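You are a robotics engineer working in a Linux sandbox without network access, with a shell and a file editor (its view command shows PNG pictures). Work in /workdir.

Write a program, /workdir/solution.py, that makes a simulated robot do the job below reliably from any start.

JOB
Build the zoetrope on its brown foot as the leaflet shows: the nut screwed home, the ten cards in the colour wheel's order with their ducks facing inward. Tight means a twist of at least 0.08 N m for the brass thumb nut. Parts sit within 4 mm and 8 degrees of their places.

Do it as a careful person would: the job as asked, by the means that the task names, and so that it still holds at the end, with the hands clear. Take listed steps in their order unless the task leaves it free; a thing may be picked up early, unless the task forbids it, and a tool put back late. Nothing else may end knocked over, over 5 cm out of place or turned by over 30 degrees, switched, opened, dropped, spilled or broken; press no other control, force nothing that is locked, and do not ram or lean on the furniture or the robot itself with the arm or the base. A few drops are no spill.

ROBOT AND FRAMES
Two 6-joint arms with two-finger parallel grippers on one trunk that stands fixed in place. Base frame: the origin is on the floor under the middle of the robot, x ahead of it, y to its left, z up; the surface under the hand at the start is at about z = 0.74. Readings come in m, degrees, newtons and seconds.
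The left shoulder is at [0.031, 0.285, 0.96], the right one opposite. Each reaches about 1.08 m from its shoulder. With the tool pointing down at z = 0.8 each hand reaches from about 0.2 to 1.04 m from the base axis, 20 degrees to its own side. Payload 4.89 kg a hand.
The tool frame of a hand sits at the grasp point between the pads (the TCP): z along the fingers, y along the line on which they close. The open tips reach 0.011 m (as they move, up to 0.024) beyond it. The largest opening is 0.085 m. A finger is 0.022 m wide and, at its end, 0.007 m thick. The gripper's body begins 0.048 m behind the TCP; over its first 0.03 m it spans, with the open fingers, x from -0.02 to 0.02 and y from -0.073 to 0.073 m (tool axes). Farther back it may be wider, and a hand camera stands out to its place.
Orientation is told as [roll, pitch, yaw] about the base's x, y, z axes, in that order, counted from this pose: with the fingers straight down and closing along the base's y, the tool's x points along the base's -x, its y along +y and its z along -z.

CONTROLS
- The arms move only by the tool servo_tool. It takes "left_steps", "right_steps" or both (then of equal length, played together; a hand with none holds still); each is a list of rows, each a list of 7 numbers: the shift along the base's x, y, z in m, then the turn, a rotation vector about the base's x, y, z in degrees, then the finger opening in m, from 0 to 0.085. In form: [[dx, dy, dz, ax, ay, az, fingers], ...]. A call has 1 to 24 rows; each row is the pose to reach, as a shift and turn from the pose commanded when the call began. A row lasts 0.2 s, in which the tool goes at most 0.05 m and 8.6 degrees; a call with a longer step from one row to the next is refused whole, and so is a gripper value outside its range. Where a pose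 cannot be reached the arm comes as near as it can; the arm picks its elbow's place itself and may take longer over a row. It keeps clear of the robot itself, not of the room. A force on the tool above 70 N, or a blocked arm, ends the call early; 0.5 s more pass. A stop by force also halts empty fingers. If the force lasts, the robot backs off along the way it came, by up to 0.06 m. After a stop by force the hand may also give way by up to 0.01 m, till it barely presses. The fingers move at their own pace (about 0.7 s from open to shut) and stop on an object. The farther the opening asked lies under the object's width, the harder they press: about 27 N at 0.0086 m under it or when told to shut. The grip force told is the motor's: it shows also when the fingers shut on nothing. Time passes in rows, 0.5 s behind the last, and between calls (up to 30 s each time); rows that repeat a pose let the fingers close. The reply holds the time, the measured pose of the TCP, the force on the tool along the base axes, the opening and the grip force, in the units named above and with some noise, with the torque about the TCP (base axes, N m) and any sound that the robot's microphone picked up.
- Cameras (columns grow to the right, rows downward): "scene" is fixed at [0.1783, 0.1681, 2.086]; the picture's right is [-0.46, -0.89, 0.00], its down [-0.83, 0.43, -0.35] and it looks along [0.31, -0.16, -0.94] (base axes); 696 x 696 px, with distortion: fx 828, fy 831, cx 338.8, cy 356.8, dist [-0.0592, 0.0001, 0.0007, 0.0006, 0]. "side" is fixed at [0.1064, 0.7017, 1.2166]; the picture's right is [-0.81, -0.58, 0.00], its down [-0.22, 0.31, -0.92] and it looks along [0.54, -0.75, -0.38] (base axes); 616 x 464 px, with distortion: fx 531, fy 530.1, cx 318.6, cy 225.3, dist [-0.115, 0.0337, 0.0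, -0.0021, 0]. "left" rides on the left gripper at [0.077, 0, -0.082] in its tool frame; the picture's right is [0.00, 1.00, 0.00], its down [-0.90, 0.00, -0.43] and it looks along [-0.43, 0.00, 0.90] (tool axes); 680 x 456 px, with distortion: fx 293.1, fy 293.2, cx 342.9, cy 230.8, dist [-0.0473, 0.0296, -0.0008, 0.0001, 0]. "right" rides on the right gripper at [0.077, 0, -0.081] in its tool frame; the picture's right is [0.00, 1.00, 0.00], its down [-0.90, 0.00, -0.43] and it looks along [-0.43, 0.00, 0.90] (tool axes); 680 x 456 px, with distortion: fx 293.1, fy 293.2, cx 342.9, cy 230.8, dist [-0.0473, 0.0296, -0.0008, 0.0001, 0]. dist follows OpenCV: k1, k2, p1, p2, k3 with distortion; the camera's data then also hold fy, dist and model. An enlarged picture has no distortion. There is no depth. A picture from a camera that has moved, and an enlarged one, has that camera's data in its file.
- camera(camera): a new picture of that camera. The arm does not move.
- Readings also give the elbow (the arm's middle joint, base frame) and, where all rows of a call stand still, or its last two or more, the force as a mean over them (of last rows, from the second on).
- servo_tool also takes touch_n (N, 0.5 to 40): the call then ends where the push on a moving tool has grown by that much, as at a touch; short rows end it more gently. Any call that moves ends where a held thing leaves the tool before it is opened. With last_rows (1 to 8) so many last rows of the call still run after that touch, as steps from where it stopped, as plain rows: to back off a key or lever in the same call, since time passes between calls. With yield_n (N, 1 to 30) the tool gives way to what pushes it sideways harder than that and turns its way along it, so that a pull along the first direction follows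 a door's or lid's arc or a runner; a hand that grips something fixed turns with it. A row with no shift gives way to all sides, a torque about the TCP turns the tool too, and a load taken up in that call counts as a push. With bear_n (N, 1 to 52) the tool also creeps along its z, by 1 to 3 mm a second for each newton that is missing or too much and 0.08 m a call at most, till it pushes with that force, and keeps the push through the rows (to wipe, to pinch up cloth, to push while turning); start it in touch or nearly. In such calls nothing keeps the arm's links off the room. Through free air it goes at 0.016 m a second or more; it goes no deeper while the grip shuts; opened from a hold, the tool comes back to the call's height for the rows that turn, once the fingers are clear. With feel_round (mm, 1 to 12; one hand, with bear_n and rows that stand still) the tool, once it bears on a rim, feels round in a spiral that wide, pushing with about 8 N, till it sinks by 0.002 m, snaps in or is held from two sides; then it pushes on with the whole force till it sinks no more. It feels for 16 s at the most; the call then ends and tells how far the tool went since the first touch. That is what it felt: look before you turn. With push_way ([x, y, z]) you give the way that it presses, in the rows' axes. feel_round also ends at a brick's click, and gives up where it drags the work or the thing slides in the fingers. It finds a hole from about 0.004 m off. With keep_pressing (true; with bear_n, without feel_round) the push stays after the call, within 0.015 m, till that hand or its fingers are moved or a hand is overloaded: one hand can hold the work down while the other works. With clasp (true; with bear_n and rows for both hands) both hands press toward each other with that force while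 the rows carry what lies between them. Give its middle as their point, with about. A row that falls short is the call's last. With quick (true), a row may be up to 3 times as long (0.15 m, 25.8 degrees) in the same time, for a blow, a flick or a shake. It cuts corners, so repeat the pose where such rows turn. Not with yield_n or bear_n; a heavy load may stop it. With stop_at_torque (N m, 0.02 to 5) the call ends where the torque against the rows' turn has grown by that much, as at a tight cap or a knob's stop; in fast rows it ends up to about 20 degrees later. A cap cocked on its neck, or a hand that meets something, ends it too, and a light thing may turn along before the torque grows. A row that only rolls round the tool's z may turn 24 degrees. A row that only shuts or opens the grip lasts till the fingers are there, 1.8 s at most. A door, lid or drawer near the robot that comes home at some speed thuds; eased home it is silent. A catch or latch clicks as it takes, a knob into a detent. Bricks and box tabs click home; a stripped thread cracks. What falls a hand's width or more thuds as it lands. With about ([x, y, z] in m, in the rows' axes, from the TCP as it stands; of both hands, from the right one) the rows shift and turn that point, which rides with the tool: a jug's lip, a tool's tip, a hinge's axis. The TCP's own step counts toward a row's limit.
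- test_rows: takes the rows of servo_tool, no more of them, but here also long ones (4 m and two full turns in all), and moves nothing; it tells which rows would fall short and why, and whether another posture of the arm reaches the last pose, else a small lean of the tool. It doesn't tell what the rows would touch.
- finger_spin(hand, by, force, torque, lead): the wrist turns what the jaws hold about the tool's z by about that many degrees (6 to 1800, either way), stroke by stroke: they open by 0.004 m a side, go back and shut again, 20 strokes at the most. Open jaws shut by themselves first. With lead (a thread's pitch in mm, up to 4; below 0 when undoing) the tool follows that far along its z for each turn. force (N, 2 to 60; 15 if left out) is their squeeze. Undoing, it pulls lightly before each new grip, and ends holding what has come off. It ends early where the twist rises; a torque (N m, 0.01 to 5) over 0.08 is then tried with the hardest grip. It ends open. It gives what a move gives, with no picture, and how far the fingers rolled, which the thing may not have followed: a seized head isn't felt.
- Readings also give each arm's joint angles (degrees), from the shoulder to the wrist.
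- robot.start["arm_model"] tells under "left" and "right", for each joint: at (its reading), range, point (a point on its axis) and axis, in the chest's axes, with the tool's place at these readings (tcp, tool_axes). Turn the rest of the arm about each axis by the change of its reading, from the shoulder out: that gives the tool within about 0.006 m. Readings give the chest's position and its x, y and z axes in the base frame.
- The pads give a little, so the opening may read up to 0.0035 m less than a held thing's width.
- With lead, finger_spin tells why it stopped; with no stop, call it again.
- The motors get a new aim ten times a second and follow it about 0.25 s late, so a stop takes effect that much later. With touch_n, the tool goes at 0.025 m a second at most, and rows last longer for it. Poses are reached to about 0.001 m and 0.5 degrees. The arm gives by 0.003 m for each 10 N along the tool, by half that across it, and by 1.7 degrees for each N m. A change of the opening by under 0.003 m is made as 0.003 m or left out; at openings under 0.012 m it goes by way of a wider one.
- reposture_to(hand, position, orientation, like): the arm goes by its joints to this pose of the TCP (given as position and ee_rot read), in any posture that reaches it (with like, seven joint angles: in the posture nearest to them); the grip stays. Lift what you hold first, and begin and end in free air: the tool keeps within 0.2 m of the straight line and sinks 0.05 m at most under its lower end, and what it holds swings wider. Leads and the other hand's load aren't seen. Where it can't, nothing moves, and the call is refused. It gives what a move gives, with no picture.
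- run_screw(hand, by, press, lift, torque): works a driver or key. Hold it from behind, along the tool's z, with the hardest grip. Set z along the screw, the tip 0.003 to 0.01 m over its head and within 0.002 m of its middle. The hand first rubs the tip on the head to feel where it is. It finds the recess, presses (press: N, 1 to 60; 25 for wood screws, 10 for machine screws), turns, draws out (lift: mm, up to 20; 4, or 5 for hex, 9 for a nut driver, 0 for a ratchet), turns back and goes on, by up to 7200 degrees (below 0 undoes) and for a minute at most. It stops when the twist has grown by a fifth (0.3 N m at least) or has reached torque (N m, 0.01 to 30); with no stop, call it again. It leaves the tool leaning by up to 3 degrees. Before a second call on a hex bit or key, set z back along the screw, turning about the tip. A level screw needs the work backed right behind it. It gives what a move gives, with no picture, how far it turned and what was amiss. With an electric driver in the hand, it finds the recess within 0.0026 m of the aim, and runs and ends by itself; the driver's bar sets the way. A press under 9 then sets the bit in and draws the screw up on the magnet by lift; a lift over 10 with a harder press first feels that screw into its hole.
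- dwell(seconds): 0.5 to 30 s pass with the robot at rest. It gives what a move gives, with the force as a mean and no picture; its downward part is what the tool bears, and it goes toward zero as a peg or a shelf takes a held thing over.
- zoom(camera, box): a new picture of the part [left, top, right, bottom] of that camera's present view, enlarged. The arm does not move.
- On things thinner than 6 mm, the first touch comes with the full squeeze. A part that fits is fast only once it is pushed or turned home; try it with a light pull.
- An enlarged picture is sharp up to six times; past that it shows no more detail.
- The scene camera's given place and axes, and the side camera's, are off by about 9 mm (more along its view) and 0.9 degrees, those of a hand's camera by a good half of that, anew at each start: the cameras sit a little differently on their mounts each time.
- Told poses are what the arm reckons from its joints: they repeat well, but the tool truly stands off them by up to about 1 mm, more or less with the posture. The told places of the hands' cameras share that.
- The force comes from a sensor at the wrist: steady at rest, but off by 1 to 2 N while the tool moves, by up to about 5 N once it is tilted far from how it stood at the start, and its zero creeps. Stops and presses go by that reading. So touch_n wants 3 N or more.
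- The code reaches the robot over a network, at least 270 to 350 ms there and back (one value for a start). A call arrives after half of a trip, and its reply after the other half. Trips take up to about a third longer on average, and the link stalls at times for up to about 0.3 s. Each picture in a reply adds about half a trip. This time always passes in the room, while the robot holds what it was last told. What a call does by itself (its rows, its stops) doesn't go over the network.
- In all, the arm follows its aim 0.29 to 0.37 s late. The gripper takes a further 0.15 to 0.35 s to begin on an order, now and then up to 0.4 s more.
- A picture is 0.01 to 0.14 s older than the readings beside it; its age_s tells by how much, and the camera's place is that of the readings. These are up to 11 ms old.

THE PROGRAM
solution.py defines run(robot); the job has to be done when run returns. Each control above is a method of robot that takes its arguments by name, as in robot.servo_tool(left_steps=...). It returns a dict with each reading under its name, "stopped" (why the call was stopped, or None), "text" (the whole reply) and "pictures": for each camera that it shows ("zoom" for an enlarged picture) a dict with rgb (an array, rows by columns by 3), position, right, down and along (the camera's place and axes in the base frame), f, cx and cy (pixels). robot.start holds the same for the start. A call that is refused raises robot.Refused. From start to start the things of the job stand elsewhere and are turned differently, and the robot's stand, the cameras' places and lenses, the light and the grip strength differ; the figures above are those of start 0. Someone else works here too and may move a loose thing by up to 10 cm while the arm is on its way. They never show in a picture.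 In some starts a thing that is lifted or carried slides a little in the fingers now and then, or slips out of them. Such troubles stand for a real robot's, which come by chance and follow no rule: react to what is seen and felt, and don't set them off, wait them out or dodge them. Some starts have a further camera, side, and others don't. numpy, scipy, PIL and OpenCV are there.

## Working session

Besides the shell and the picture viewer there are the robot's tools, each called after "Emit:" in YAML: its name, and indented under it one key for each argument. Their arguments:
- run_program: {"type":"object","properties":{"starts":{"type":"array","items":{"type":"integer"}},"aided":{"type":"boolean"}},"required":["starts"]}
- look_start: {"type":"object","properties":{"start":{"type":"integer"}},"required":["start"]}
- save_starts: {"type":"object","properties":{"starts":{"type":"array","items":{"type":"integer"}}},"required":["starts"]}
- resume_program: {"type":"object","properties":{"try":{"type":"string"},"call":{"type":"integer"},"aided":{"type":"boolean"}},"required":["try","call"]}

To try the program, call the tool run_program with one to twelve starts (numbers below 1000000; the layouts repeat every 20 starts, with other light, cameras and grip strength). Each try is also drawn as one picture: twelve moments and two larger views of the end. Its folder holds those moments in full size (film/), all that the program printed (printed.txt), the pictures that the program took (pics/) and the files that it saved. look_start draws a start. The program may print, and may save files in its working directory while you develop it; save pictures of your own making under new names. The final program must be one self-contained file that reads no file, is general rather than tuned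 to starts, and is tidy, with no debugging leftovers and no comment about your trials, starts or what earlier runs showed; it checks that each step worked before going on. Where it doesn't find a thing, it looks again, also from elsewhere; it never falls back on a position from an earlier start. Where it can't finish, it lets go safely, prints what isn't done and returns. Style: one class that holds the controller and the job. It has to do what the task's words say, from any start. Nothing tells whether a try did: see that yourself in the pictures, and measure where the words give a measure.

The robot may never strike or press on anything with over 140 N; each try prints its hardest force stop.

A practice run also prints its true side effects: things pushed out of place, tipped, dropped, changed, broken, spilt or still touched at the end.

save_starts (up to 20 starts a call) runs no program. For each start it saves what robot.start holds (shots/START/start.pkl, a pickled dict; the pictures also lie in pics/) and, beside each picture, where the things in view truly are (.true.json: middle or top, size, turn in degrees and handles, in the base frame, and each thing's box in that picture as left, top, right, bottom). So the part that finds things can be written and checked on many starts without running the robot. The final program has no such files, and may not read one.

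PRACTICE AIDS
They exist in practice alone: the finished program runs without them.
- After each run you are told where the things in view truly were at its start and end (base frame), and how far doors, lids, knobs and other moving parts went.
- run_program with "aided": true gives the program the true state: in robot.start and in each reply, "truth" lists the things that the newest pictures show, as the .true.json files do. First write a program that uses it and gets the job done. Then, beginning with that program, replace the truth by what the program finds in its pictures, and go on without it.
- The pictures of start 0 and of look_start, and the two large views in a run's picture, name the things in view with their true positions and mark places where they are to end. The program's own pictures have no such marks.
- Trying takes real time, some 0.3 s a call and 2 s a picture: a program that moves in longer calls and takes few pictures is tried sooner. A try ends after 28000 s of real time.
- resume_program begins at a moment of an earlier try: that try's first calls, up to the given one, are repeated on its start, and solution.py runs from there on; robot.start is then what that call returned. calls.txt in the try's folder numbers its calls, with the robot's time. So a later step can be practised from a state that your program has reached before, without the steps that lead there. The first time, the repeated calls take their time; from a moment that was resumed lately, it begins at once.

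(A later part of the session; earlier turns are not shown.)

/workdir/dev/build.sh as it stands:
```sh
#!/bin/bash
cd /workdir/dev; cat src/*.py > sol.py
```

```bash
cd /workdir/dev; cat src/c_job.py; cat ../solution.py; cat harness.py
```

```text
    # ------------------------------------------------------------ finding things

    def sweep(self):
        """Fresh views of the whole board and the table round it."""
        self.survey = []
        for hand in HANDS:
            self.opening[hand] = WIDE
            for x, y in ((0.09, 0.22), (0.06, 0.04), (-0.1, 0.08), (-0.1, 0.3)):
                self.travel(hand, self.within_reach(hand, tool_pose([x, y * SIDE[hand], 0.23])))
                self.survey.append(self.look(hand))

    def take_stock(self):
        """Notes where the loose parts seem to lie, so as to keep clear of them."""
        for name in ("bead", "disc", "washer", "nut", "band"):
            found = [] if name in self.done else candidates(self.survey, name)
            if found:
                self.loose[name] = pose(found[0][0])
            print('stock', name, [((p[:2] * 1000).round(), round(s, 2)) for p, s in found[:2]])  #DBG

    def measure(self, hand, name, near):
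        """The pose of a loose part that the hand's camera sees in the neighbourhood of a place, or None."""
        view = self.look(hand)
        for point, _ in candidates([view], name, near[2], near, (0.2, 0.2))[:2]:
            if name == "band":
                place, _, share = fit_band([view], pose(point), [0.01, 0.01, 0.008, 8, 8, 1e-3])
            elif name == "disc":
                place, _, share = fit_disc(self.close_up(hand, view, point, 0.1), pose(point),
                                           [0.015, 0.015, 0.008, 8, 8, 20])
            else:
                shifts = spread(0.003, 0.001)
                place, _, share = fit_ring(self.close_up(hand, view, point, 0.03), name, pose(point),
                                           [0.003, 0.003, 0.0002, 0.1, 0.1, 1e-3], raster(shifts, shifts, 0, 0, 0, 0))
            self.say(hand, 'measure', name, (place[:3, 3] * 1000).round(1), 'tilt %.1f share %.2f' % (tilt_of(place), share))  #DBG
            if share > 0.4:
                return place
        return None

    def find(self, name):
        """Looks closely at the likely places of a part; surveys the board afresh if it is at none."""
        for attempt in range(3):
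            if attempt:
                self.sweep()
                self.take_stock()
            for point, _ in candidates(self.survey, name)[:2]:
                hand = "left" if point[1] > 0 else "right"
                self.opening[hand] = WIDE
                self.travel(hand, self.within_reach(hand, tool_pose([*point[:2] + [0.02, 0], 0.16])))
                place = self.measure(hand, name, point)
                if place is not None:
                    return place
        raise RuntimeError(f"the {name} was not found")

    def view_spindle(self, hand):
        """Looks straight down the spindle and measures where it stands; returns the view."""
        camera = self.axis + 0.235 * UP
        tools = [self.viewpoint(hand, camera, yaw) for yaw in range(-120, 121, 15)]
        now = tool_angles(self.tool(hand))[0]
        tool = min(tools, key=lambda t: abs(tool_angles(t)[0] - now) + 1e4 * max(0, 0.02 - self.spare_reach(hand, t))
                   + 1e3 * (self.twist(hand, t) > 160))
        self.travel(hand, tool, settle=2)
        view = self.look(hand)
        near, rim, shifts = self.close_up(hand, view, self.axis + TIP * UP, 0.022), circle(TIP_RADIUS, 0, 36), spread(0.003, 0.0002)
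        guess = pose(FOOT_PLACE + TIP * UP)
        start = best_guess(near, rim, guess @ raster(shifts, shifts, 0, 0, 0, 0), 0.0003)
        tip, _, share = fit_outline([near], rim, start, [0.001, 0.001, 1e-5, 0.01, 0.01, 0.01], (0.0004, 0.0003),
                                    edge_finder(least=0.02))
        self.say(hand, 'spindle', (tip[:3, 3] * 1000).round(2), 'share %.2f' % share)  #DBG
        if share > 0.5:
            self.axis = tip[:3, 3] * [1, 1, 0]
        return view, near, share > 0.5

    # ------------------------------------------------------------ picking things up

    def obstacles(self, skip):
        """Points on everything that stands on or beside the board."""
        def wall(points, top):
            return np.vstack([points * [1, 1, 0] + z * UP for z in np.arange(top, -0.001, -0.012)])

        def post(place, radius, top):
            return wall(circle(radius, 0, int(radius * 900) + 6)[:, :3] + place, top)

        points = [plane_points(np.r_[RACK_CORNERS.mean(0), RACK_TOP], np.ptp(RACK_CORNERS, axis=0) / 2, 0.008).reshape(-1, 3),
                  post(self.axis, FOOT_RADIUS, FOOT_TOP), post(self.axis, 0.066, 0.01), post(self.axis, 0.004, TIP)]
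        points += [post(np.r_[peg, 0], 0.003, 0.008) for peg in PEGS]
        points += [wall(segment((x, y - 0.018, 0), (x, y + 0.018, 0), 0.006)[:, :3], RACK_FLOOR + CARD_HEIGHT)
                   for x, y in (place[:2, 3] for place in self.rack.values())]
        points += [segment((0.19 + 0.577 * z, -0.21, z), (0.19 + 0.577 * z, 0.21, z), 0.01)[:, :3]
                   for z in np.arange(0, 0.24, 0.012)]
        points += [wall(segment((-0.2, 0.445, 0), (0.2, 0.445, 0), 0.01)[:, :3], 0.08)]
        if "disc" in self.done:
            points += [post(self.axis, DISC_RADIUS, PARTS["disc"].seat + RIM), post(self.axis, 0.014, SHOULDER)]
        if len(self.rack) < 10:
            points += [post(self.axis, 0.068, CARD_TOPS)]
        for name, place in self.loose.items():
            if name == skip:
                continue
            if name in ("band", "disc"):
                points.append(post(place[:3, 3], DISC_RADIUS, BAND_HEIGHT + 0.012))
            if name != "band":
                points.append(post(place[:3, 3], PARTS[name].radius, place[2, 3] + PARTS[name].height))
        return np.vstack(points)

    def clearance(self, hand, tool, opening, points):
        """The least distance from the gripper and its camera to any of these points."""
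        camera = self.mount[hand][:3, 3]
        boxes = np.array(finger_boxes(opening) + [[(-0.042, -0.05, -0.2), (0.042, 0.05, -0.075)],
                                                  [camera - (0.04, 0.025, 0.03), camera + (0.022, 0.025, 0.016)]])
        local = apply(inverse(tool), points)[:, None]
        return np.linalg.norm(np.maximum(np.maximum(boxes[:, 0] - local, local - boxes[:, 1]), 0), axis=-1).min()

    def grips(self, name, place):
        """The tool poses in which a part can be taken, each with a cost, and the opening they need."""
        tip = tip_reach(0)
        if name == "band":
            wall = np.array([(BAND_OUTER + BAND_INNER) / 2, 0, BAND_HEIGHT - BAND_PINCH + tip])
            return [(place @ pose(rotation=turn(way)) @ tool_pose(wall, yaw), 0.0)
                    for way in range(0, 360, 10) for yaw in (-90, 90)], 0.024
        part, options = PARTS[name], []
        for lean in (0,) if name == "disc" else (0, -8, -16, -24):
            corner = 0.011 * np.sin(np.radians(abs(lean)))
            height = max(part.pinch, corner + 0.0005)
            reach = tool_pose([1.2 * corner, 0, height], pitch=lean) @ pose([0, 0, -tip])
            options += [(place @ pose(rotation=turn(yaw)) @ reach, 0.04 * abs(lean) + 0.3 * (lean != 0))
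                        for yaw in range(0, 360, 15)]
        return options, 2 * part.radius + 0.016

    def plan_grip(self, name, place):
        """The hand, tool pose and opening that take a part with the most room and reach to spare."""
        options, opening = self.grips(name, place)
        points = self.obstacles(name)
        points = points[np.linalg.norm((points - place[:3, 3])[:, :2], axis=1) < 0.2]
        best = (np.inf, None, None)
        for hand in HANDS:
            for tool, cost in options:
                hover = shifted(tool, 0.06 * UP)
                spare = min(self.spare_reach(hand, tool), self.spare_reach(hand, hover))
                cost += 0.003 * self.twist(hand, tool) + 10 * max(0, 0.05 - spare) - 3 * SIDE[hand] * place[1, 3]
                if spare < 0.01 or self.twist(hand, tool) > 150 or abs(tool_angles(tool)[0]) > 165 or cost > best[0]:
                    continue
                cost += 300 * max(0, 0.012 - self.clearance(hand, tool, opening, points))
                sight = np.linspace(apply(tool, [0, 0, 0.012]), apply(hover, self.mount[hand][:3, 3]), 16)
                cost += 100 * max(0, 0.016 - np.linalg.norm(points[:, None] - sight, axis=-1).min())
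                best = min(best, (cost, hand, tool), key=lambda option: option[0])
        if best[1] is None:
            raise RuntimeError(f"the {name} lies out of reach")
        print('plan', name, best[1], tool_angles(best[2]).round(), 'cost %.2f clear %.1f spare %.0f' % (best[0], 1000 * self.clearance(best[1], best[2], opening, points), 1000 * self.spare_reach(best[1], best[2])))  #DBG
        return best[1], best[2], opening

    def holds(self, hand, thickness):
        return thickness - 0.0045 < self.width(hand) < thickness + 0.002 and self.width(hand) > 0.001

    def pick(self, name):
        """Takes a loose part; returns the hand and the part's pose in the tool's frame, or None."""
        place = self.find(name)
        for _ in range(4):
            self.loose[name] = place
            hand, tool, self.opening[hand] = self.plan_grip(name, place)
            self.travel(hand, shifted(tool, 0.06 * UP), settle=2)
            seen = self.measure(hand, name, place[:3, 3])
            if seen is None:
                return None
            shift, place = (seen - place)[:3, 3], seen
            if np.linalg.norm(shift) < 0.004:
                break
        else:
            return None
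        tool = shifted(tool, shift * [1, 1, 0.5])
        self.move(hand, tool @ pose([0, 0, -0.035]), settle=0)
        if not self.move(hand, tool, step=0.005, touch_n=5) and self.tool(hand)[2, 3] > tool[2, 3] + 0.0006:
            self.move(hand, tool, touch_n=5)
        if np.linalg.norm((self.tool(hand) - tool)[:3, 3]) < 0.003:
            self.set_fingers(hand, 0.0)
            self.say(hand, 'gripped', name)  #DBG
            if self.holds(hand, BAND_OUTER - BAND_INNER if name == "band" else 2 * PARTS[name].radius):
                held = inverse(self.tool(hand)) @ place
                self.move(hand, shifted(self.tool(hand), 0.025 * UP), step=0.008, settle=0)
                return hand, held
            self.set_fingers(hand, self.grips(name, place)[1])
        self.move(hand, shifted(tool, 0.06 * UP))
        return None

    # ------------------------------------------------------------ parts on the spindle

    def bring(self, hand, held, goal, drop=0.006, tolerance=0.0004):
        """Brings a held part down to a pose in steps, each of which corrects what the last one missed."""
        for rest in (drop, drop / 2, 0, 0, 0):
            target = shifted(goal, rest * UP)
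            miss = (target - self.tool(hand) @ held)[:3, 3]
            if rest == 0 and np.hypot(*miss[:2]) < tolerance and abs(miss[2]) < 0.001:
                break
            here = self.tool(hand)
            wanted = target @ inverse(held)
            if np.linalg.norm(six_of(inverse(here) @ wanted)[3:]) < np.radians(0.7):
                wanted = shifted(here, miss)
            if self.move(hand, wanted, settle=2):
                break
        self.say(hand, 'brought', ((self.tool(hand) @ held - goal)[:3, 3] * 1000).round(2))  #DBG

    def level_goal(self, hand, held, position):
        """A level pose there for a held round part, turned so that the arm is at ease."""
        def strain(goal):
            tool = goal @ inverse(held)
            return 0.002 * self.twist(hand, tool) - 10 * min(self.spare_reach(hand, tool), 0.05)

        return min((pose(position, turn(yaw)) for yaw in range(0, 360, 5)), key=strain)

    def measure_held(self, hand, name, held):
        """Where a ring or the disc sits in the fingers now, or None if it is gone."""
        if not self.holds(hand, 2 * PARTS[name].radius):
            return None
        view = self.look(hand)
        guess = view.tool @ held
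        if name == "disc":
            near = view
            place, _, share = fit_disc(near, guess, [0.005, 0.005, 0.005, 5, 5, 20])
        else:
            near = self.close_up(hand, view, apply(guess, PARTS[name].height * UP), 0.03)
            shifts = spread(0.008, 0.001)
            place, _, share = fit_ring(near, name, near.tool @ held, [0.005, 0.0004, 0.005, 0.5, 10, 1e-3],
                                       raster(shifts, 0, shifts, 0, spread(20, 5), 0))
        self.say(hand, 'held', name, (six_of(inverse(near.tool @ held) @ place) * [1e3, 1e3, 1e3, 57.3, 57.3, 57.3]).round(1), 'share %.2f' % share)  #DBG
        return inverse(near.tool) @ place if share > 0.3 else held

    def put_on_spindle(self, hand, name, held):
        """Lowers a held part down the spindle and lets go of it there; False if it did not get on."""
        part = PARTS[name]
        across = np.cross(np.cross(held[:3, 2], [0, 1.0, 0]), [0, -1.0, 0])
        across /= np.linalg.norm(across)
        held = pose(held[:3, 3] * [1, 0, 1], np.c_[np.cross([0, 1.0, 0], across), [0, 1, 0], across])
        lowest, passed = (THREAD_START, THREAD_START + 0.0025) if name == "nut" else (part.seat, SHOULDER - 0.004)
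        for _ in range(4):
            goal = self.level_goal(hand, held, self.axis + (TIP + 0.012) * UP)
            tool = goal @ inverse(held)
            self.travel(hand, tool, tool[2, 3], settle=2)
            held = self.measure_held(hand, name, held)
            if held is None:
                return False
            goal = pose(self.axis, turn(bearing((self.tool(hand) @ held)[:3, 0])))
            self.bring(hand, held, shifted(goal, (TIP + 0.002) * UP))

            def underside():
                return (self.tool(hand) @ held)[2, 3]

            def lower(height, step):
                return self.move(hand, shifted(self.tool(hand), (height - underside()) * UP), step=step, touch_n=4)

            lower(max(lowest - 0.001, SHOULDER - 0.007), 0.0015)
            if underside() > passed and self.holds(hand, 2 * part.radius):
                self.play(hand, [self.tool(hand)] * 3, bear_n=5, feel_round=2, push_way=[0, 0, -1])
                self.say(hand, 'felt %.1f' % (underside() * 1000))  #DBG
            if not self.holds(hand, 2 * part.radius):
                return False
            if underside() < passed:
                palm = apply(self.tool(hand), [0, 0, -0.044])[2]
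                lower(max(lowest + 0.0005, underside() + TIP - palm), 0.004)
                self.say(hand, 'lowered %.1f' % (underside() * 1000))  #DBG
                self.set_fingers(hand, 2 * part.radius + 0.016)
                return True
            self.move(hand, shifted(self.tool(hand), (TIP + 0.012 - underside()) * UP), step=0.01)
        raise RuntimeError(f"the {name} would not go on the spindle")

    def height_on_spindle(self, hand, name):
        """How high a part's underside is on the spindle, or None if it is not on it."""
        self.opening[hand] = WIDE if name != "nut" else self.opening[hand]
< truncated lines 266-267 >
...P)
        if name == "disc":
            place, _, share = max((fit_disc(view, shifted(guess, up * UP), [0.002, 0.002, 0.01, 1, 1, 20])
                                   for up in (0, 0.015, 0.03, 0.045)), key=lambda fit: fit[2])
        else:
            rim = circle(PARTS[name].radius, PARTS[name].height)
            heights = np.arange(-0.002, TIP + 0.002 - PARTS[name].seat, 0.001)
            start = best_guess(near, rim, guess @ raster(0, 0, heights, 0, 0, 0), 0.0006)
            place, _, share = fit_outline([near], rim, start, [0.001, 0.001, 0.004, 0.1, 0.1, 1e-3], (0.001, 0.0005), edge_finder())
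        self.say(hand, 'on spindle', name, (place[:3, 3] * 1000).round(1), 'tilt %.1f share %.2f' % (tilt_of(place), share))  #DBG
        return place[2, 3] if share > 0.4 else None

    def mount_part(self, name):
        for _ in range(6):
            picked = self.pick(name)
            if picked is None:
                continue
            hand, held = picked
            if not self.put_on_spindle(hand, name, held):
                continue
            self.move(hand, self.rise(hand, TIP + 0.04), step=0.02, settle=0)
            height = self.height_on_spindle(hand, name)
            if height is not None:
                self.loose.pop(name, None)
                return hand
        raise RuntimeError(f"the {name} could not be mounted")

    def twist_felt(self, hand):
        return self.state[hand + "_ft_torque"][2]

    def tighten(self, hand, zero):
        """Turns the gripped nut on in small steps, bearing down so that the foot stays; True once it is tight."""
        twists = [0.0]
        for _ in range(30):
            self.play(hand, [self.tool(hand) @ pose(rotation=turn(2))] * 3, bear_n=8)
            twists.append(self.twist_felt(hand) - zero)
            if min(twists[-2:]) > NUT_TORQUE:
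                break
        self.say(hand, 'tighten', np.round(twists, 2))  #DBG
        return min(twists[-2:]) > NUT_TORQUE

    def screw_nut(self, hand):
        """Turns the nut down stroke by stroke until it resists, then tightens it."""
        first = np.clip(self.wrist_middle(hand, self.axis), -35, 35) + STROKE / 2
        grip = tool_pose(self.axis + (THREAD_START + 0.002 + tip_reach(0)) * UP, first)
        self.opening[hand] = 0.036
        self.travel(hand, shifted(grip, 0.02 * UP), grip[2, 3] + 0.02, settle=2)
        self.look(hand)
        resists = tight = False
        for stroke in range(16):
            self.bring(hand, np.eye(4), grip, 0.0 if stroke else 0.006, 0.0007)
            zero = self.twist_felt(hand)
            self.set_fingers(hand, 0.0)
            if resists:
                tight, resists = self.tighten(hand, zero), False
            else:
                resists = self.roll(hand, STROKE, bear_n=5, stop_at_torque=0.06)
            self.say(hand, 'stroke', stroke, self.state[hand + '_ft_torque'])  #DBG
            self.set_fingers(hand, 0.036)
            if tight:
                break
            self.roll(hand, tool_angles(self.tool(hand))[0] - first)
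        self.move(hand, self.rise(hand, TIP + 0.045), step=0.02, settle=0)
        self.height_on_spindle(hand, "nut")

    def roll(self, hand, degrees, **options):
        """Turns the tool about its own axis."""
        here, count = self.tool(hand), int(abs(degrees) / (12 if options else 22)) + 1
        path = [here @ pose(rotation=turn(angle)) for angle in np.linspace(0, degrees, count + 1)[1:]]
        return self.play(hand, path, **options)

    # ------------------------------------------------------------ cards

    def read_rack(self):
        """Notes which card stands where in the rack."""
        for back in (0.1, 0.085, 0.115):
            places, colours = [], []
            self.opening["right"] = WIDE
            for x, ys in RACK_ROWS.items():
                self.travel("right", self.within_reach("right", self.viewpoint("right", np.array([x - back, -0.235, 0.26]))))
                view = self.look("right")
                places += [pose([x, y, RACK_FLOOR], turn(90)) for y in ys]
                colours += [card_colour(view, place, (0.066, 0.068, 0.07)) for place in places[len(colours):]]
            if all(colour is not None for colour in colours):
                names, worst = name_colours(colours, 0)
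                print('rack', names, np.round(colours, 2).tolist(), worst)  #DBG
                if worst < 0.45:
                    self.rack = dict(zip(names, places))
                    return
        raise RuntimeError("the cards were not all found in the rack")

    def read_wheel(self):
        """The colours of the wheel, clockwise."""
        radii = np.array([0.026, 0.033, 0.04])[:, None, None]
        for back in (0.04, 0.08, 0.0):
            self.travel("left", self.viewpoint("left", WHEEL + [-back, -0.02, 0.27]))
            view = self.look("left")
            sectors = [WHEEL + radii * heading(np.array([-8.0, 0.0, 8.0]) - 36 * k) for k in range(10)]
            names, worst = name_colours([tones(view, np.median(sample(view.rgb, project(view, sector), 0.0), (0, 1)))
                                         for sector in sectors], 1)
            print('wheel', names, worst)  #DBG
            if worst < 0.45:
                return names
        raise RuntimeError("the colour wheel could not be read")

    def watch_from(self, hand):
        """Puts a hand's camera where it looks down on the drum from its own side."""
        self.opening[hand] = WIDE
        camera = self.axis + [-0.02, 0.2 * SIDE[hand], 0.33]
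        self.travel(hand, self.within_reach(hand, self.viewpoint(hand, camera, 0, -20 * SIDE[hand], 0)), settle=3, apart=0.15)
        return self.look(hand)

    def measure_drum(self, hand, view):
        """The pose of the mounted disc."""
        guess = pose(self.axis + PARTS["disc"].seat * UP)
        place, _, share = fit_disc(self.close_up(hand, view, guess[:3, 3] + RIM * UP, 0.085), guess,
                                   [0.0015, 0.0015, 0.0005, 0.8, 0.8, 20])
        self.say(hand, 'drum', (place[:3, 3] * 1000).round(1), 'yaw %.1f tilt %.1f share %.2f' % (wrap(bearing(place[:3, 0]), 36), tilt_of(place), share))  #DBG
        return place

    def slot_pose(self, drum, way):
        """The pose for a card in the slot nearest to this bearing: duck inward, leaning in a little."""
        step = 36 * round((way - bearing(drum[:3, 0])) / 36)
        slot = drum @ pose(rotation=turn(step)) @ pose([SLOT_RADIUS, 0, SLOT_FLOOR + 0.004], turn(90))
        return slot @ pose(rotation=turn(roll=-2.3)) @ pose([0, 0, -0.004])

    def measure_card(self, watch, held):
        """Where the card sits in the right hand's fingers, as the left camera sees it."""
        guess = self.tool("right") @ held
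        near = self.close_up("left", watch, apply(guess, 0.03 * UP), 0.06)
        start = best_guess(near, card_outline(), guess @ raster(spread(0.01, 0.001), 0, spread(0.012, 0.001), 0, spread(16, 2), 0), 0.0008)
        place, _, share = fit_outline([near], card_outline(), guess, [0.005, 0.0002, 0.005, 0.2, 8, 0.2],
                                      (0.002, 0.001, 0.0006), edge_finder(least=0.03), start)
        self.say("right", 'card', (six_of(inverse(guess) @ place) * [1e3, 1e3, 1e3, 57.3, 57.3, 57.3]).round(1), 'share %.2f' % share, card_colour(near, place, (0.004, 0.008, 0.012)))  #DBG
        return inverse(self.tool("right")) @ place if share > 0.4 else held

    def set_card(self, colour, watch, way, last):
        hand, place = "right", self.rack[colour]
        held = pose([0, 0, CARD_HEIGHT - CARD_PINCH + tip_reach(0)], DOWN)
        tool = place @ inverse(held)
        self.opening[hand] = 0.016
        self.travel(hand, shifted(tool, 0.03 * UP), 0.155, settle=2, apart=0.15)
        self.look(hand)
        self.move(hand, tool, step=0.005, touch_n=4)
        self.set_fingers(hand, 0.0)
        self.say(hand, 'gripped', colour)  #DBG
        held[2, 3] = self.tool(hand)[2, 3] - RACK_FLOOR
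        del self.rack[colour]
        if self.move(hand, shifted(self.tool(hand), 0.016 * UP), step=0.005, settle=0):  #DBG
            self.look(hand)  #DBG
        drum = pose(self.axis + PARTS["disc"].seat * UP, turn(way))
        outside = shifted(self.slot_pose(drum, way), 0.022 * UP + 0.02 * heading(way)) @ inverse(held)
        self.travel(hand, outside, RACK_FLOOR + CARD_HEIGHT + 0.008 + held[2, 3], settle=2, apart=0.15)
        for _ in range(4):
            if self.width(hand) < 0.001:  #DBG
                self.look(hand); self.look('left'); self.opening[hand] = WIDE; self.travel(hand, tool_pose([-0.03, -0.22, 0.2])); self.look(hand); raise RuntimeError('card lost ' + colour)  #DBG
            view = self.look(hand)
            slot = self.slot_pose(self.measure_drum(hand, view), way)
            held = self.measure_card(watch, held)
            self.bring(hand, held, slot @ pose([0, 0, 0.012]), 0.008)
            self.move(hand, self.tool(hand) @ held @ pose([0, 0, -0.0135]) @ inverse(held), step=0.0015, touch_n=3)
            depth = (inverse(slot) @ self.tool(hand) @ held)[2, 3]
            self.say(hand, 'in slot %.1f' % (depth * 1000))  #DBG
            if depth < 0.002:
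                break
            self.move(hand, shifted(self.tool(hand), 0.012 * UP), settle=2)
        else:
            raise RuntimeError(f"the {colour} card would not go into its slot")
        if not last:
            here, pivot = self.tool(hand), pose(self.axis)
            swing = -90 - (bearing(slot[:3, 3] - self.axis) - 36)
            self.play(hand, [pivot @ pose(rotation=turn(swing * share)) @ inverse(pivot) @ here
                             for share in np.r_[(1 - np.cos(np.linspace(0, np.pi, 11)[1:])) / 2, 1]])
            self.say(hand, 'swung')  #DBG
        self.set_fingers(hand, 0.013)
        self.move(hand, self.tool(hand) @ pose([0, 0, -0.032]), step=0.012, settle=0)

    def set_cards(self):
        order = self.read_wheel()
        self.travel("right", self.viewpoint("right", self.axis + [-0.05, -0.07, 0.25]), settle=2)
        drum = self.measure_drum("right", self.look("right"))
        way = bearing(self.slot_pose(drum, -90)[:3, 3] - self.axis)
        watch = self.watch_from("left")
        for colour in order:
            self.set_card(colour, watch, way, colour == order[-1])
            way = -90

    # ------------------------------------------------------------ band

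    def set_band(self):
        hand, held = self.pick("band")
        other = HANDS[1 - HANDS.index(hand)]
        watch = self.watch_from(other)
        goal = self.level_goal(hand, held, self.axis + (CARD_TOPS + 0.016) * UP)
        tool = goal @ inverse(held)
        self.travel(hand, tool, tool[2, 3], settle=2, apart=0.1)
        for _ in range(2):
            view = self.look(hand)
            place, _, share = fit_band([view, self.close_up(other, watch, goal[:3, 3], 0.1)], view.tool @ held, [0.01, 0.01, 0.01, 8, 8, 1e-3])
            self.say(hand, 'band held', (six_of(inverse(view.tool @ held) @ place) * [1e3, 1e3, 1e3, 57.3, 57.3, 57.3]).round(1), 'share %.2f' % share)  #DBG
            held = inverse(view.tool) @ place
            self.move(hand, goal @ inverse(held), settle=2)
        self.bring(hand, held, shifted(goal, -0.013 * UP))
        room = apply(self.tool(hand), [0, 0, tip_reach(0)])[2] - CARD_TOPS - 0.0015
        self.move(hand, shifted(self.tool(hand), -room * UP), step=0.002, touch_n=3)
        self.say(hand, 'band down', (self.tool(hand) @ held)[:3, 3])  #DBG
        self.close_up(other, watch, goal[:3, 3], 0.1)  #DBG
        self.set_fingers(hand, 0.016)
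        self.move(hand, self.rise(hand, 0.19), step=0.02)
        self.close_up(other, watch, goal[:3, 3], 0.1)  #DBG

    def build(self):
        self.set_up()
        self.read_rack()
        self.travel("right", self.within_reach("right", tool_pose([0.09, -0.2, 0.23])))
        self.survey.append(self.look("right"))
        self.take_stock()
        self.view_spindle("right")
        for name in ("bead", "disc", "washer", "nut"):
            hand = self.mount_part(name)
            self.done.append(name)
        self.screw_nut(hand)
        self.set_cards()
        self.set_band()
        for hand in HANDS:
            self.park(hand)


def run(robot):
    Zoetrope(robot).build()
import sys, traceback
sys.path.insert(0,'/workdir/dev')
from sol import *
from harness import Rec
np.set_printoptions(precision=4,suppress=True,linewidth=200)
def run(robot):
    keep=sys.stdout; sys.stdout=open('dbg.txt','w',buffering=1); msg='ok'
    r=Rec(robot); z=Zoetrope(r)
    try: z.build()
    except Exception as e: traceback.print_exc(file=sys.stdout); msg=repr(e)
    r.save(); sys.stdout=keep; print(msg)
import pickle, time, os, glob, json, numpy as np, cv2
def read_log(path):
    out=[]
    with open(path,'rb') as f:
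        while True:
            try: e=pickle.load(f)
            except EOFError: return out
            if isinstance(e,list): return e
            out.append(e)
class Rec:
    """records replies; optionally replays the first n of an earlier log, then goes live"""
    def __init__(s,robot=None,replay=None,n=None,out='log.pkl'):
        s.r=robot; s.f=open(out,'wb') if robot is not None else None; s.k=0; s.t0=time.time()
        s.old=read_log(replay) if replay else None
        s.n=n if n is not None else (len(s.old)-1 if s.old else 0)
        s.start=s.unpack(s.old[0][2]) if s.old else robot.start
        s.put(s.old[0] if s.old else ('start',{},s.pack(s.start))); s.truth={}; s.note(s.start)
        s.Refused=robot.Refused if robot is not None else type('Refused',(Exception,),{})
    def put(s,e):
        if s.f: pickle.dump(e,s.f); s.f.flush()
    def note(s,r):
        s.now=r.get('truth') or []
        for t in s.now: s.truth[t['name']]=t
        if s.f and s.k>s.n and any(w in r.get('text','') for w in('sound','heard','thud','crack','click')): print('SOUND',s.k,r['text'][-160:].replace('\n','|'))
    def pack(s,r):
        r=dict(r); r['pictures']={k:{**P,'rgb':cv2.imencode('.png',np.ascontiguousarray(P['rgb']),[cv2.IMWRITE_PNG_COMPRESSION,1])[1]} for k,P in (r.get('pictures') or {}).items()}; return r
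    @staticmethod
    def unpack(r):
        r=dict(r); r['pictures']={k:{**P,'rgb':cv2.imdecode(P['rgb'],1)} for k,P in r['pictures'].items()}; return r
    def __getattr__(s,name):
        if name.startswith('__'): raise AttributeError(name)
        def f(**k):
            s.k+=1
            if s.old and s.k<=s.n:
                e=s.old[s.k]
                if e[0]!=name: raise EOFError(f'replay diverged at {s.k}: {e[0]} recorded, {name} asked')
                s.put(e); r=s.unpack(e[2])
            elif s.r is None: raise EOFError('end of log')
            else:
                r=getattr(s.r,name)(**k); s.put((name,k,s.pack(r)))
            s.note(r); return r
        return f
    def save(s):
        s.f.close(); print('real %.0f calls %d'%(time.time()-s.t0,s.k))
```

```bash
cd /workdir/dev; sed -n 262,272p src/c_job.py; cat calls.py tr.py mont.py lean.py; ls ../runs; ls ../runs/002_start0/pics; nproc; free -g
```

```text
    def height_on_spindle(self, hand, name):
        """How high a part's underside is on the spindle, or None if it is not on it."""
        self.opening[hand] = WIDE if name != "nut" else self.opening[hand]
        view, near, _ = self.view_spindle(hand)
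        guess = pose(self.axis + PARTS[name].seat * UP)
        if name == "disc":
            place, _, share = max((fit_disc(view, shifted(guess, up * UP), [0.002, 0.002, 0.01, 1, 1, 20])
                                   for up in (0, 0.015, 0.03, 0.045)), key=lambda fit: fit[2])
        else:
            rim = circle(PARTS[name].radius, PARTS[name].height)
import sys; sys.path.insert(0,'/workdir/dev')
from harness import *
L=read_log(sys.argv[1]+'/log.pkl'); h=sys.argv[2]; a,b=int(sys.argv[3]),int(sys.argv[4]); name=sys.argv[5] if len(sys.argv)>5 else 'xx'; idx=int(sys.argv[6]) if len(sys.argv)>6 else 0
F=[t for t in L[0][2]['truth'] if 'picture card' in t['name']]
C=np.array([np.median([t['centre'][0] for t in F])+.025,np.median([t['centre'][1] for t in F])+.235,.756])
for k in range(a,b+1):
    n,kw,r=L[k]
    if n=='zoom': continue
    st=kw.get(h+'_steps'); T=[t for t in r.get('truth') or [] if name in t['name']]
    print(k,'n%d'%len(st) if st else '-',(np.array(st[-1][:3])*1000).round(1) if st else '',{a:b for a,b in kw.items() if 'steps' not in a},'->',((np.array(r[h+'_position'])-C)*1000).round(1),r[h+'_ee_rot'][2],'F',r[h+'_wrist_force'],'Tz',r[h+'_ft_torque'][2],r[h+'_grip_width'],(r['stopped'] or '')[:17],(((np.array(T[idx]['centre'])-C)*1000).round(),T[idx]['yaw'],T[idx]['tilt']) if len(T)>idx else '')
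import sys; sys.path.insert(0,'/workdir/dev')
from harness import *
L=read_log(sys.argv[1]+'/log.pkl'); name=sys.argv[2]; a,b=int(sys.argv[3]),int(sys.argv[4])
F=[t for t in L[0][2]['truth'] if 'picture card' in t['name']]
C=np.array([np.median([t['centre'][0] for t in F])+.025,np.median([t['centre'][1] for t in F])+.235,.756])
last={}
for k,e in enumerate(L):
    for i,t in enumerate([t for t in e[2].get('truth') or [] if name in t['name']]):
        s=(((np.array(t['centre'])-C)*1000).round().astype(int).tolist(),t['yaw'],t['tilt'])
        if a<=k<=b and last.get(i)!=s and last: print(k,e[2].get('time_s'),i,s)
        last[i]=s
import sys, cv2, numpy as np
# usage: mont.py out cols scale files...
out,cols,scale=sys.argv[1],int(sys.argv[2]),float(sys.argv[3])
ims=[cv2.imread(f) for f in sys.argv[4:]]
ims=[cv2.resize(i,None,fx=scale,fy=scale,interpolation=cv2.INTER_AREA if scale<1 else cv2.INTER_CUBIC) for i in ims]
h=max(i.shape[0] for i in ims); w=max(i.shape[1] for i in ims)
rows=(len(ims)+cols-1)//cols
M=np.zeros((rows*h,cols*w,3),np.uint8)
for k,i in enumerate(ims):
    i=i.copy(); cv2.putText(i,sys.argv[4+k].split('/')[-1][:-4],(4,14),0,0.45,(0,0,255),1)
    M[k//cols*h:k//cols*h+i.shape[0],k%cols*w:k%cols*w+i.shape[1]]=i
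cv2.imwrite(out,M)
import sys; sys.path.insert(0,'/workdir/dev')
from harness import *
for d in sys.argv[1:]:
    L=read_log(d+'/log.pkl'); hist={}
    for k,(n,kw,r) in enumerate(L):
        T=r.get('truth') or []; C=[t for t in T if 'picture card' in t['name']]; D=[t for t in T if t['name']=='brass thumb nut']; B=[t for t in T if t['name']=='drum band']
        if len(C)!=10 or not D or n!='servo_tool' or (B and B[0]['centre'][2]>.8): continue
        for i,t in enumerate(C):
            rad=np.linalg.norm(np.array(t['centre'][:2])-D[0]['centre'][:2])*1000
            if rad<75 and abs(t['centre'][2]-.836)<.003:
                s=t['tilt']*(1 if rad>66 else -1); w=r['right_grip_width']
                h=hist.setdefault(i,[])
                if (h or w>.005) and (not h or h[-1][1]!=s): h.append((k,s))
    print(d[-3:],' | '.join(','.join(str(s) for k,s in h) for i,h in sorted(hist.items())))
002_start0
003_start0
004_start0
004_start12
005_start0
006_start0
007_start0
008_start0
009_start0
010_start101
010_start102
010_start103
010_start104
010_start105
010_start108
010_start110
010_start112
010_start114
010_start116
010_start118
010_start119
011_start200
011_start205
011_start218
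012_start221
012_start222
012_start223
012_start224
012_start226
012_start227
012_start228
012_start229
012_start230
012_start231
012_start233
012_start238
000_left.json
000_left.png
000_right.json
000_right.png
000_scene.json
000_scene.png
000_side.json
000_side.png
001_zoom.json
001_zoom.png
002_zoom.json
002_zoom.png
003_zoom.json
003_zoom.png
004_zoom.json
004_zoom.png
005_zoom.json
005_zoom.png
006_zoom.json
006_zoom.png
007_zoom.json
007_zoom.png
008_zoom.json
008_zoom.png
009_zoom.json
009_zoom.png
2
               total        used        free      shared  buff/cache   available
Mem:               3           0           2           0           1           3
Swap:              0           0           0
```

```bash
cd /workdir; python dev/mont.py dev/m.jpg 3 0.8 runs/002_start0/pics/00[1-9]_zoom.png; python -c "
from PIL import Image; print(Image.open('dev/m.jpg').size)"
```

```text
(1671, 1671)
```

View /workdir/dev/m.jpg

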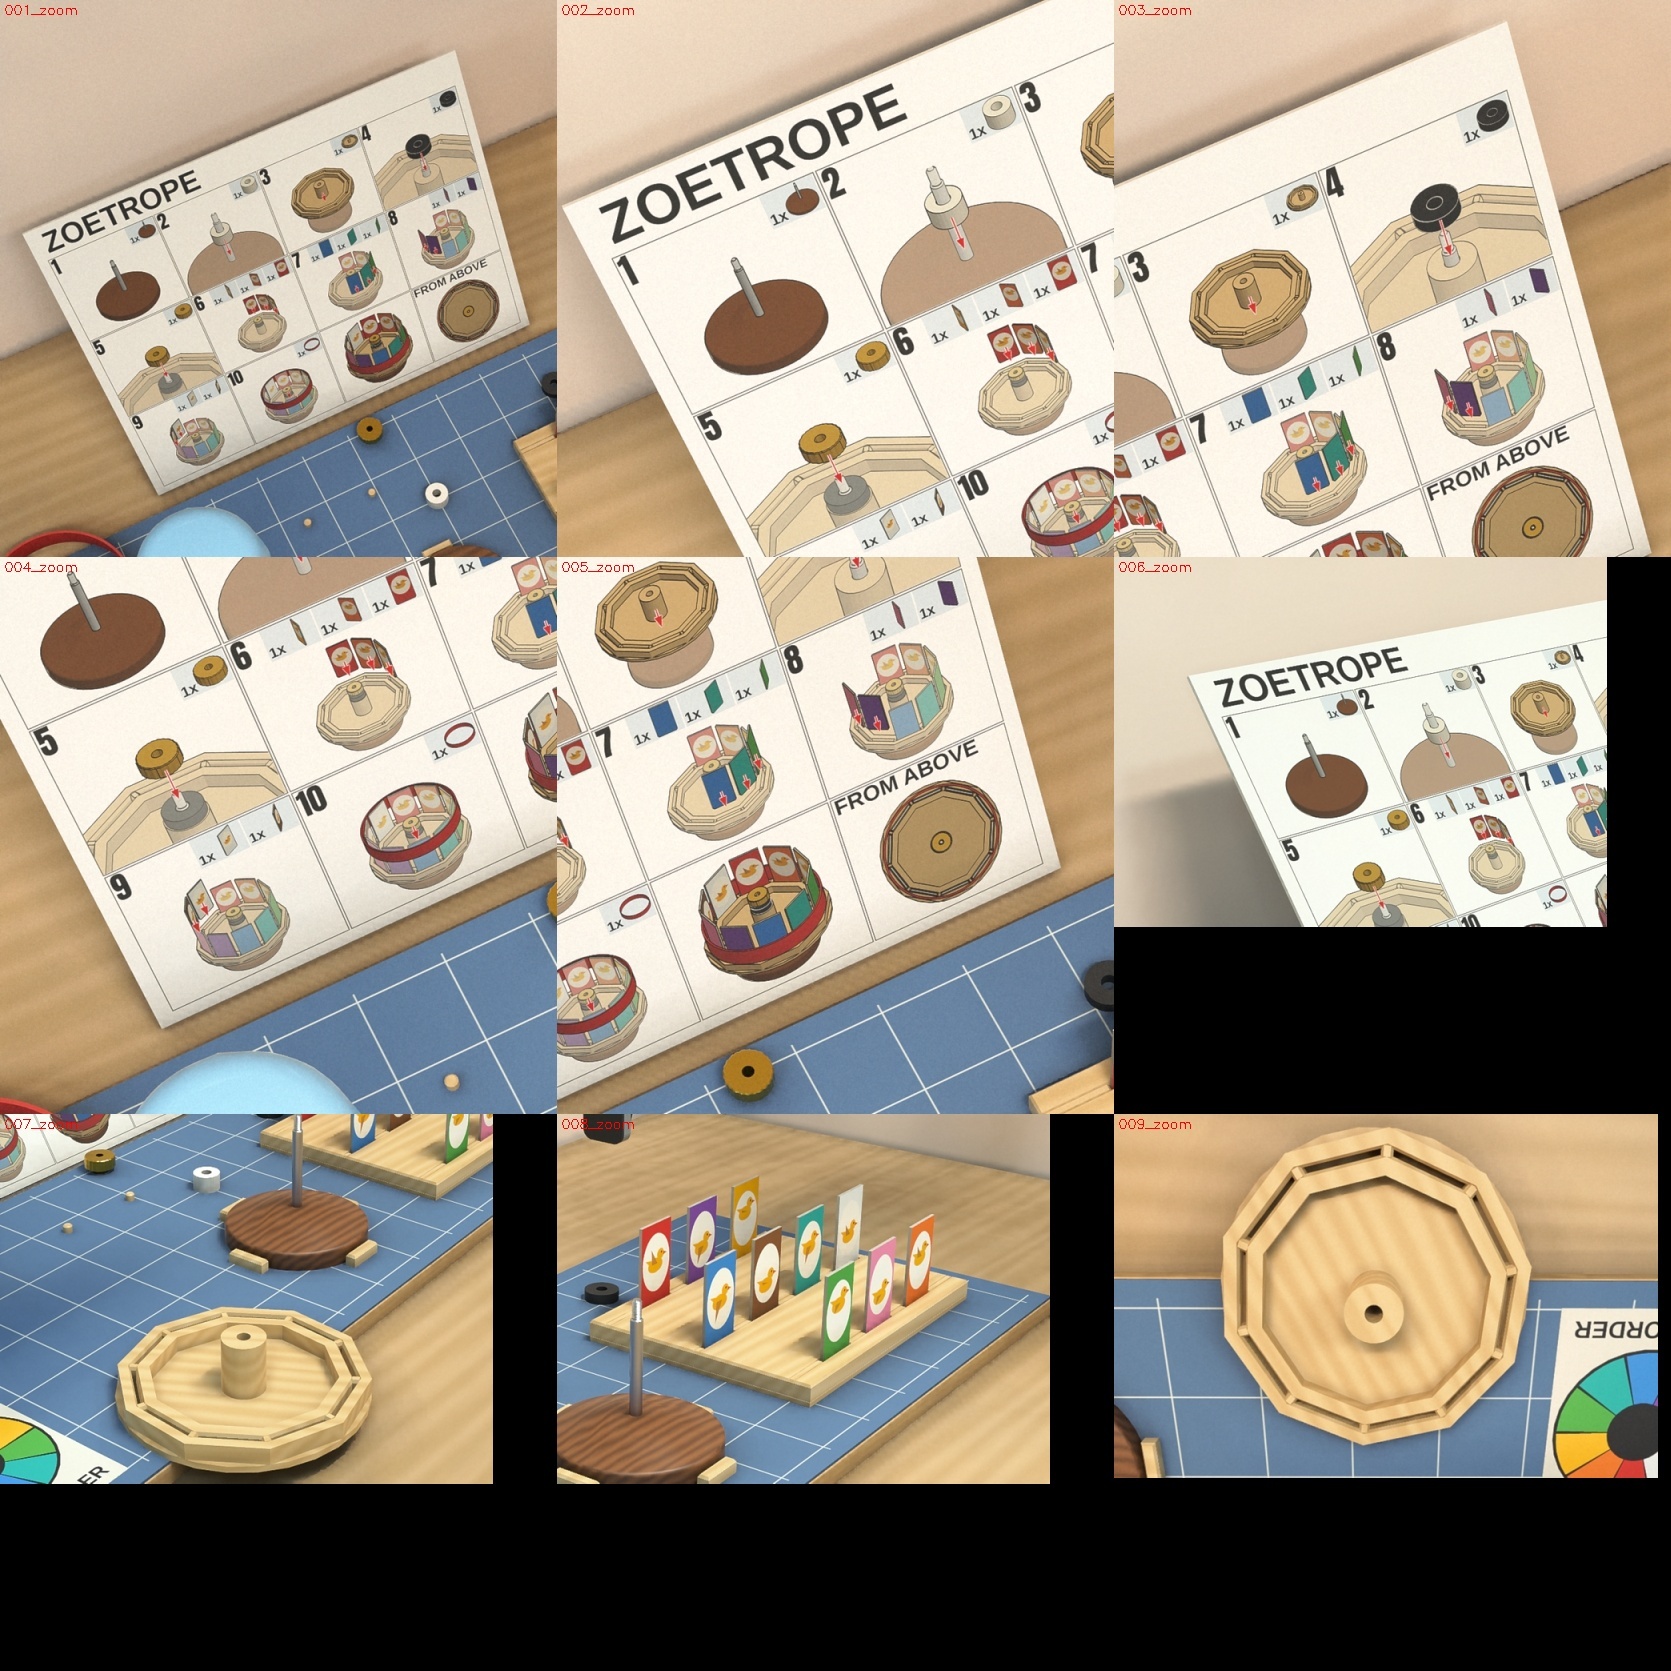

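```bash
cd /workdir/dev; cat t24.py dump.py; grep -h "^wheel" ../runs/012*/dbg.txt | cut -c1-150 | sort | uniq -c | head -3; for k in "measure bead" "measure washer" "measure nut" "measure disc" "measure band" "held bead" "held washer" "held nut" "held disc" "band held" "on spindle bead" "on spindle disc" "on spindle washer" "on spindle nut" " spindle \[" "drum"; do echo -n "$k: "; grep -h "$k" ../runs/012*/dbg.txt | grep -o "share [0-9.]*" | cut -d' ' -f2 | sort -n | awk '{a[NR]=$1} END{print NR, a[1],a[2],a[3],a[int(NR/2)],a[NR]}'; done; tail -3 ../runs/012_start221/dbg.txt
```

```text
from t23 import *
def outl(v2):
    x, y, angles = CARD_WIDTH / 2, CARD_THICKNESS / 2, np.radians(np.arange(150, 390, 8))
    return card_outline()
ims=[]
for e in S:
    if e[0]!='card': continue
    v=e[3]; g=e[1]@e[4]; o=card_outline()
    start=best_guess(v,o,g@raster(spread(.01,.001),0,np.arange(-.026,.012,.001),0,spread(16,2),0),.0008)
    P,_,s=fit_outline([v],o,g,[.005,.0002,.01,.2,8,.2],(.002,.001,.0006),edge_finder(least=.03),start)
    c=apply(P,[0,0,.036]); t=min([t for t in e[5] if 'card' in t['name']],key=lambda t:np.linalg.norm(t['p']-c)); err=(c-t['p'])*1000
    ch=six_of(inverse(g)@P)*[1e3,1e3,1e3,57,57,57]
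    if np.abs(err).max()>1.5 or np.abs(ch[:3]).max()>2.5: print(e[2],ch.round(1),err.round(1),round(s,2)); ims.append(small(draw(v,o,P),.6))
tile(ims[-8:],4)
import sys,io,contextlib,copy,glob,pickle,numpy as np
import sol012 as sol
from harness import *
def pk(v):
    v=copy.copy(v); v.rgb=v.rgb.astype(np.uint8); v.hidden=v.hidden.astype(np.uint8); return v
for d in sys.argv[1:]:
    r=Rec(None,replay=d+'/log.pkl',n=9999); z=sol.Zoetrope(r); out=[]; tag=['']
    F=[t for t in r.start['truth'] if 'picture card' in t['name']]
    C=np.array([np.median([t['centre'][0] for t in F])+.025,np.median([t['centre'][1] for t in F])+.235,.756])
    tr=lambda:[{**t,'p':np.array(t['centre'])-C} for t in r.now if 'centre' in t]
    cu=z.close_up; st={}
    def close_up(hand,view,point,half):
        n=cu(hand,view,point,half); st['near']=n; return n
    z.close_up=close_up
    mh=z.measure_held
    def measure_held(hand,name,held):
        o=mh(hand,name,held)
        if name!='disc' and o is not None: out.append(('held',name,r.k,pk(st['near']),held,tr()))
        return o
    z.measure_held=measure_held
    mc=z.measure_card
    def measure_card(watch,held):
        o=mc(watch,held); out.append(('card',z.tool('right'),r.k,pk(st['near']),held,tr())); return o
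    z.measure_card=measure_card
    me=z.measure
    def measure(hand,name,near):
        o=me(hand,name,near)
        if name=='nut': out.append(('loose',name,r.k,pk(st['near']),o,tr()))
        return o
    z.measure=measure
    with contextlib.redirect_stdout(io.StringIO()):
        try: z.build()
        except Exception as e: err=e
        else: err=None
    print(d,r.k,err,len(out)); pickle.dump(out,open('set_%s.pkl'%d[-3:],'wb'))
      1 wheel ['red', 'orange', 'yellow', 'green', 'teal', 'blue', 'purple', 'pink', 'brown', 'white'] 0.03407595940256458
      1 wheel ['red', 'orange', 'yellow', 'green', 'teal', 'blue', 'purple', 'pink', 'brown', 'white'] 0.055845063398945904
      1 wheel ['red', 'orange', 'yellow', 'green', 'teal', 'blue', 'purple', 'pink', 'brown', 'white'] 0.07784935820275124
measure bead: 26 0.89 0.95 0.96 0.98 0.99
measure washer: 50 0.10 0.10 0.10 0.96 0.99
measure nut: 22 0.50 0.53 0.55 0.65 0.80
measure disc: 26 0.54 0.56 0.60 0.82 0.89
measure band: 20 0.62 0.62 0.63 0.72 0.86
held bead: 12 0.83 0.83 0.84 0.85 0.93
held washer: 11 0.53 0.86 0.92 0.95 0.98
held nut: 11 0.43 0.52 0.68 0.71 0.88
held disc: 12 0.60 0.60 0.74 0.79 0.88
band held: 20 0.43 0.47 0.48 0.50 0.79
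on spindle bead: 12 1.00 1.00 1.00 1.00 1.00
on spindle disc: 12 0.53 0.58 0.65 0.72 0.84
on spindle washer: 11 0.83 0.92 0.92 0.94 1.00
on spindle nut: 22 0.49 0.50 0.50 0.61 0.72
 spindle \[: 69 0.44 0.44 0.44 0.50 1.00
drum: 115 0.34 0.38 0.39 0.64 0.87
[391 820s] l brought [-0.26 -0.19  0.66] | tcp [-96.2 -64.3 161.8] [-29.8  -0.1  -0.2] F [0.5, 1.1, -0.6] w 0.0033
[392 823s] l band down [-0.0596 -0.0002  0.1017] | tcp [-96.2 -64.3 142.8] [-29.8  -0.1  -0.4] F [0.3, 1.0, 0.8] w 0.0036
real 923 calls 398
```

```bash
cd /workdir/dev; cat t23.py | head -40; ./build.sh; cat vis.py | head -30
```

```text
from data import *
import sol
S=[e for f in sorted(glob.glob('set_*.pkl')) for e in pickle.load(open(f,'rb'))]
for e in S: e[3].rgb=e[3].rgb.astype(np.float32); e[3].hidden=e[3].hidden.astype(np.float32)
def run(name,outline,slack,kind='held'):
    E=[]
    for e in S:
        if e[0]!=kind or e[1]!=name or e[4] is None: continue
        v=e[3]; g=v.tool@e[4] if kind=='held' else e[4]; sh=spread(.008,.001)
        start=best_guess(v,outline(v,g)[::2],g@raster(sh,0,sh,0,spread(20,5),0),.0007) if kind=='held' else None
        P,_,s=fit_outline([v],outline,g,slack,(.002,.001,.0005),edge_finder(),start)
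        E.append(np.r_[six_of(inverse(g)@P)*[1e3,1e3,1e3,57,57,57],s])
    E=np.array(E); return 'mean %s std %s minshare %.2f'%(E.mean(0).round(2),E.std(0).round(2),E[:,6].min())
if __name__=='__main__':
  sl=[0.005,0.0004,0.005,0.5,10,1e-3]
  for n in('bead','washer','nut'): print(n,run(n,ring_outline(n),sl))
  for r in (.0118,.0122,.0125,.0128):
    for low in (None,.005,.006):
        def o(v,P):
            c=[circle(r,.014),circle(.0033,.014,36)]
            if low: b=circle(r+.0003,low); c.append(b[wall_faces_camera(v,P,b)])
            return np.vstack(c)
        print(r,low,run('nut',o,sl))
import numpy as np, cv2
from scipy.spatial.transform import Rotation as Rot
from scipy.optimize import least_squares
from scipy.ndimage import map_coordinates
np.set_printoptions(precision=4,suppress=True,linewidth=170)
class Cam:
    def __init__(s,P,off=0.0):
        s.rgb=P['rgb']; s.c=np.array(P['position'],float)
        A=np.array([P['right'],P['down'],P['along']]).T; U,_,V=np.linalg.svd(A); s.R=U@V
        s.f=np.array([P['f'],P.get('fy',P['f'])]); s.pp=np.array([P['cx'],P['cy']])+off; s.dist=P.get('dist')
        s.c0,s.R0=s.c.copy(),s.R.copy()
    def proj(s,X,c=None,R=None):
        c=s.c if c is None else c; R=s.R if R is None else R
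        v=(np.asarray(X)-c)@R; z=np.maximum(v[...,2],1e-4); x=v[...,0]/z; y=v[...,1]/z
        if s.dist is not None:
            k1,k2,p1,p2,k3=s.dist; r=x*x+y*y; g=1+r*(k1+r*(k2+r*k3))
            x,y=x*g+2*p1*x*y+p2*(r+2*x*x),y*g+p1*(r+2*y*y)+2*p2*x*y
        return np.stack([x,y],-1)*s.f+s.pp
    def ray(s,uv):
        uv=np.asarray(uv,float).reshape(-1,2); n=(uv-s.pp)/s.f
        if s.dist is not None:
            n=cv2.undistortPointsIter(n.reshape(-1,1,2),np.eye(3),np.array(s.dist),None,None,(3,30,1e-9)).reshape(-1,2)
        return np.c_[n,np.ones(len(n))]@s.R.T
    def onz(s,uv,z):
        d=s.ray(uv); return s.c+d*((z-s.c[2])/d[:,2])[:,None]
    def samp(s,uv):
        uv=np.asarray(uv,np.float32); sh=uv.shape[:-1]
        u=uv.reshape(-1,2)
        return np.stack([map_coordinates(s.rgb[...,k].astype(np.float32),[u[:,1],u[:,0]],order=1,cval=np.nan) for k in range(3)],-1).reshape(*sh,3)
    def ortho(s,cx,cy,z,hx,hy,res):
```

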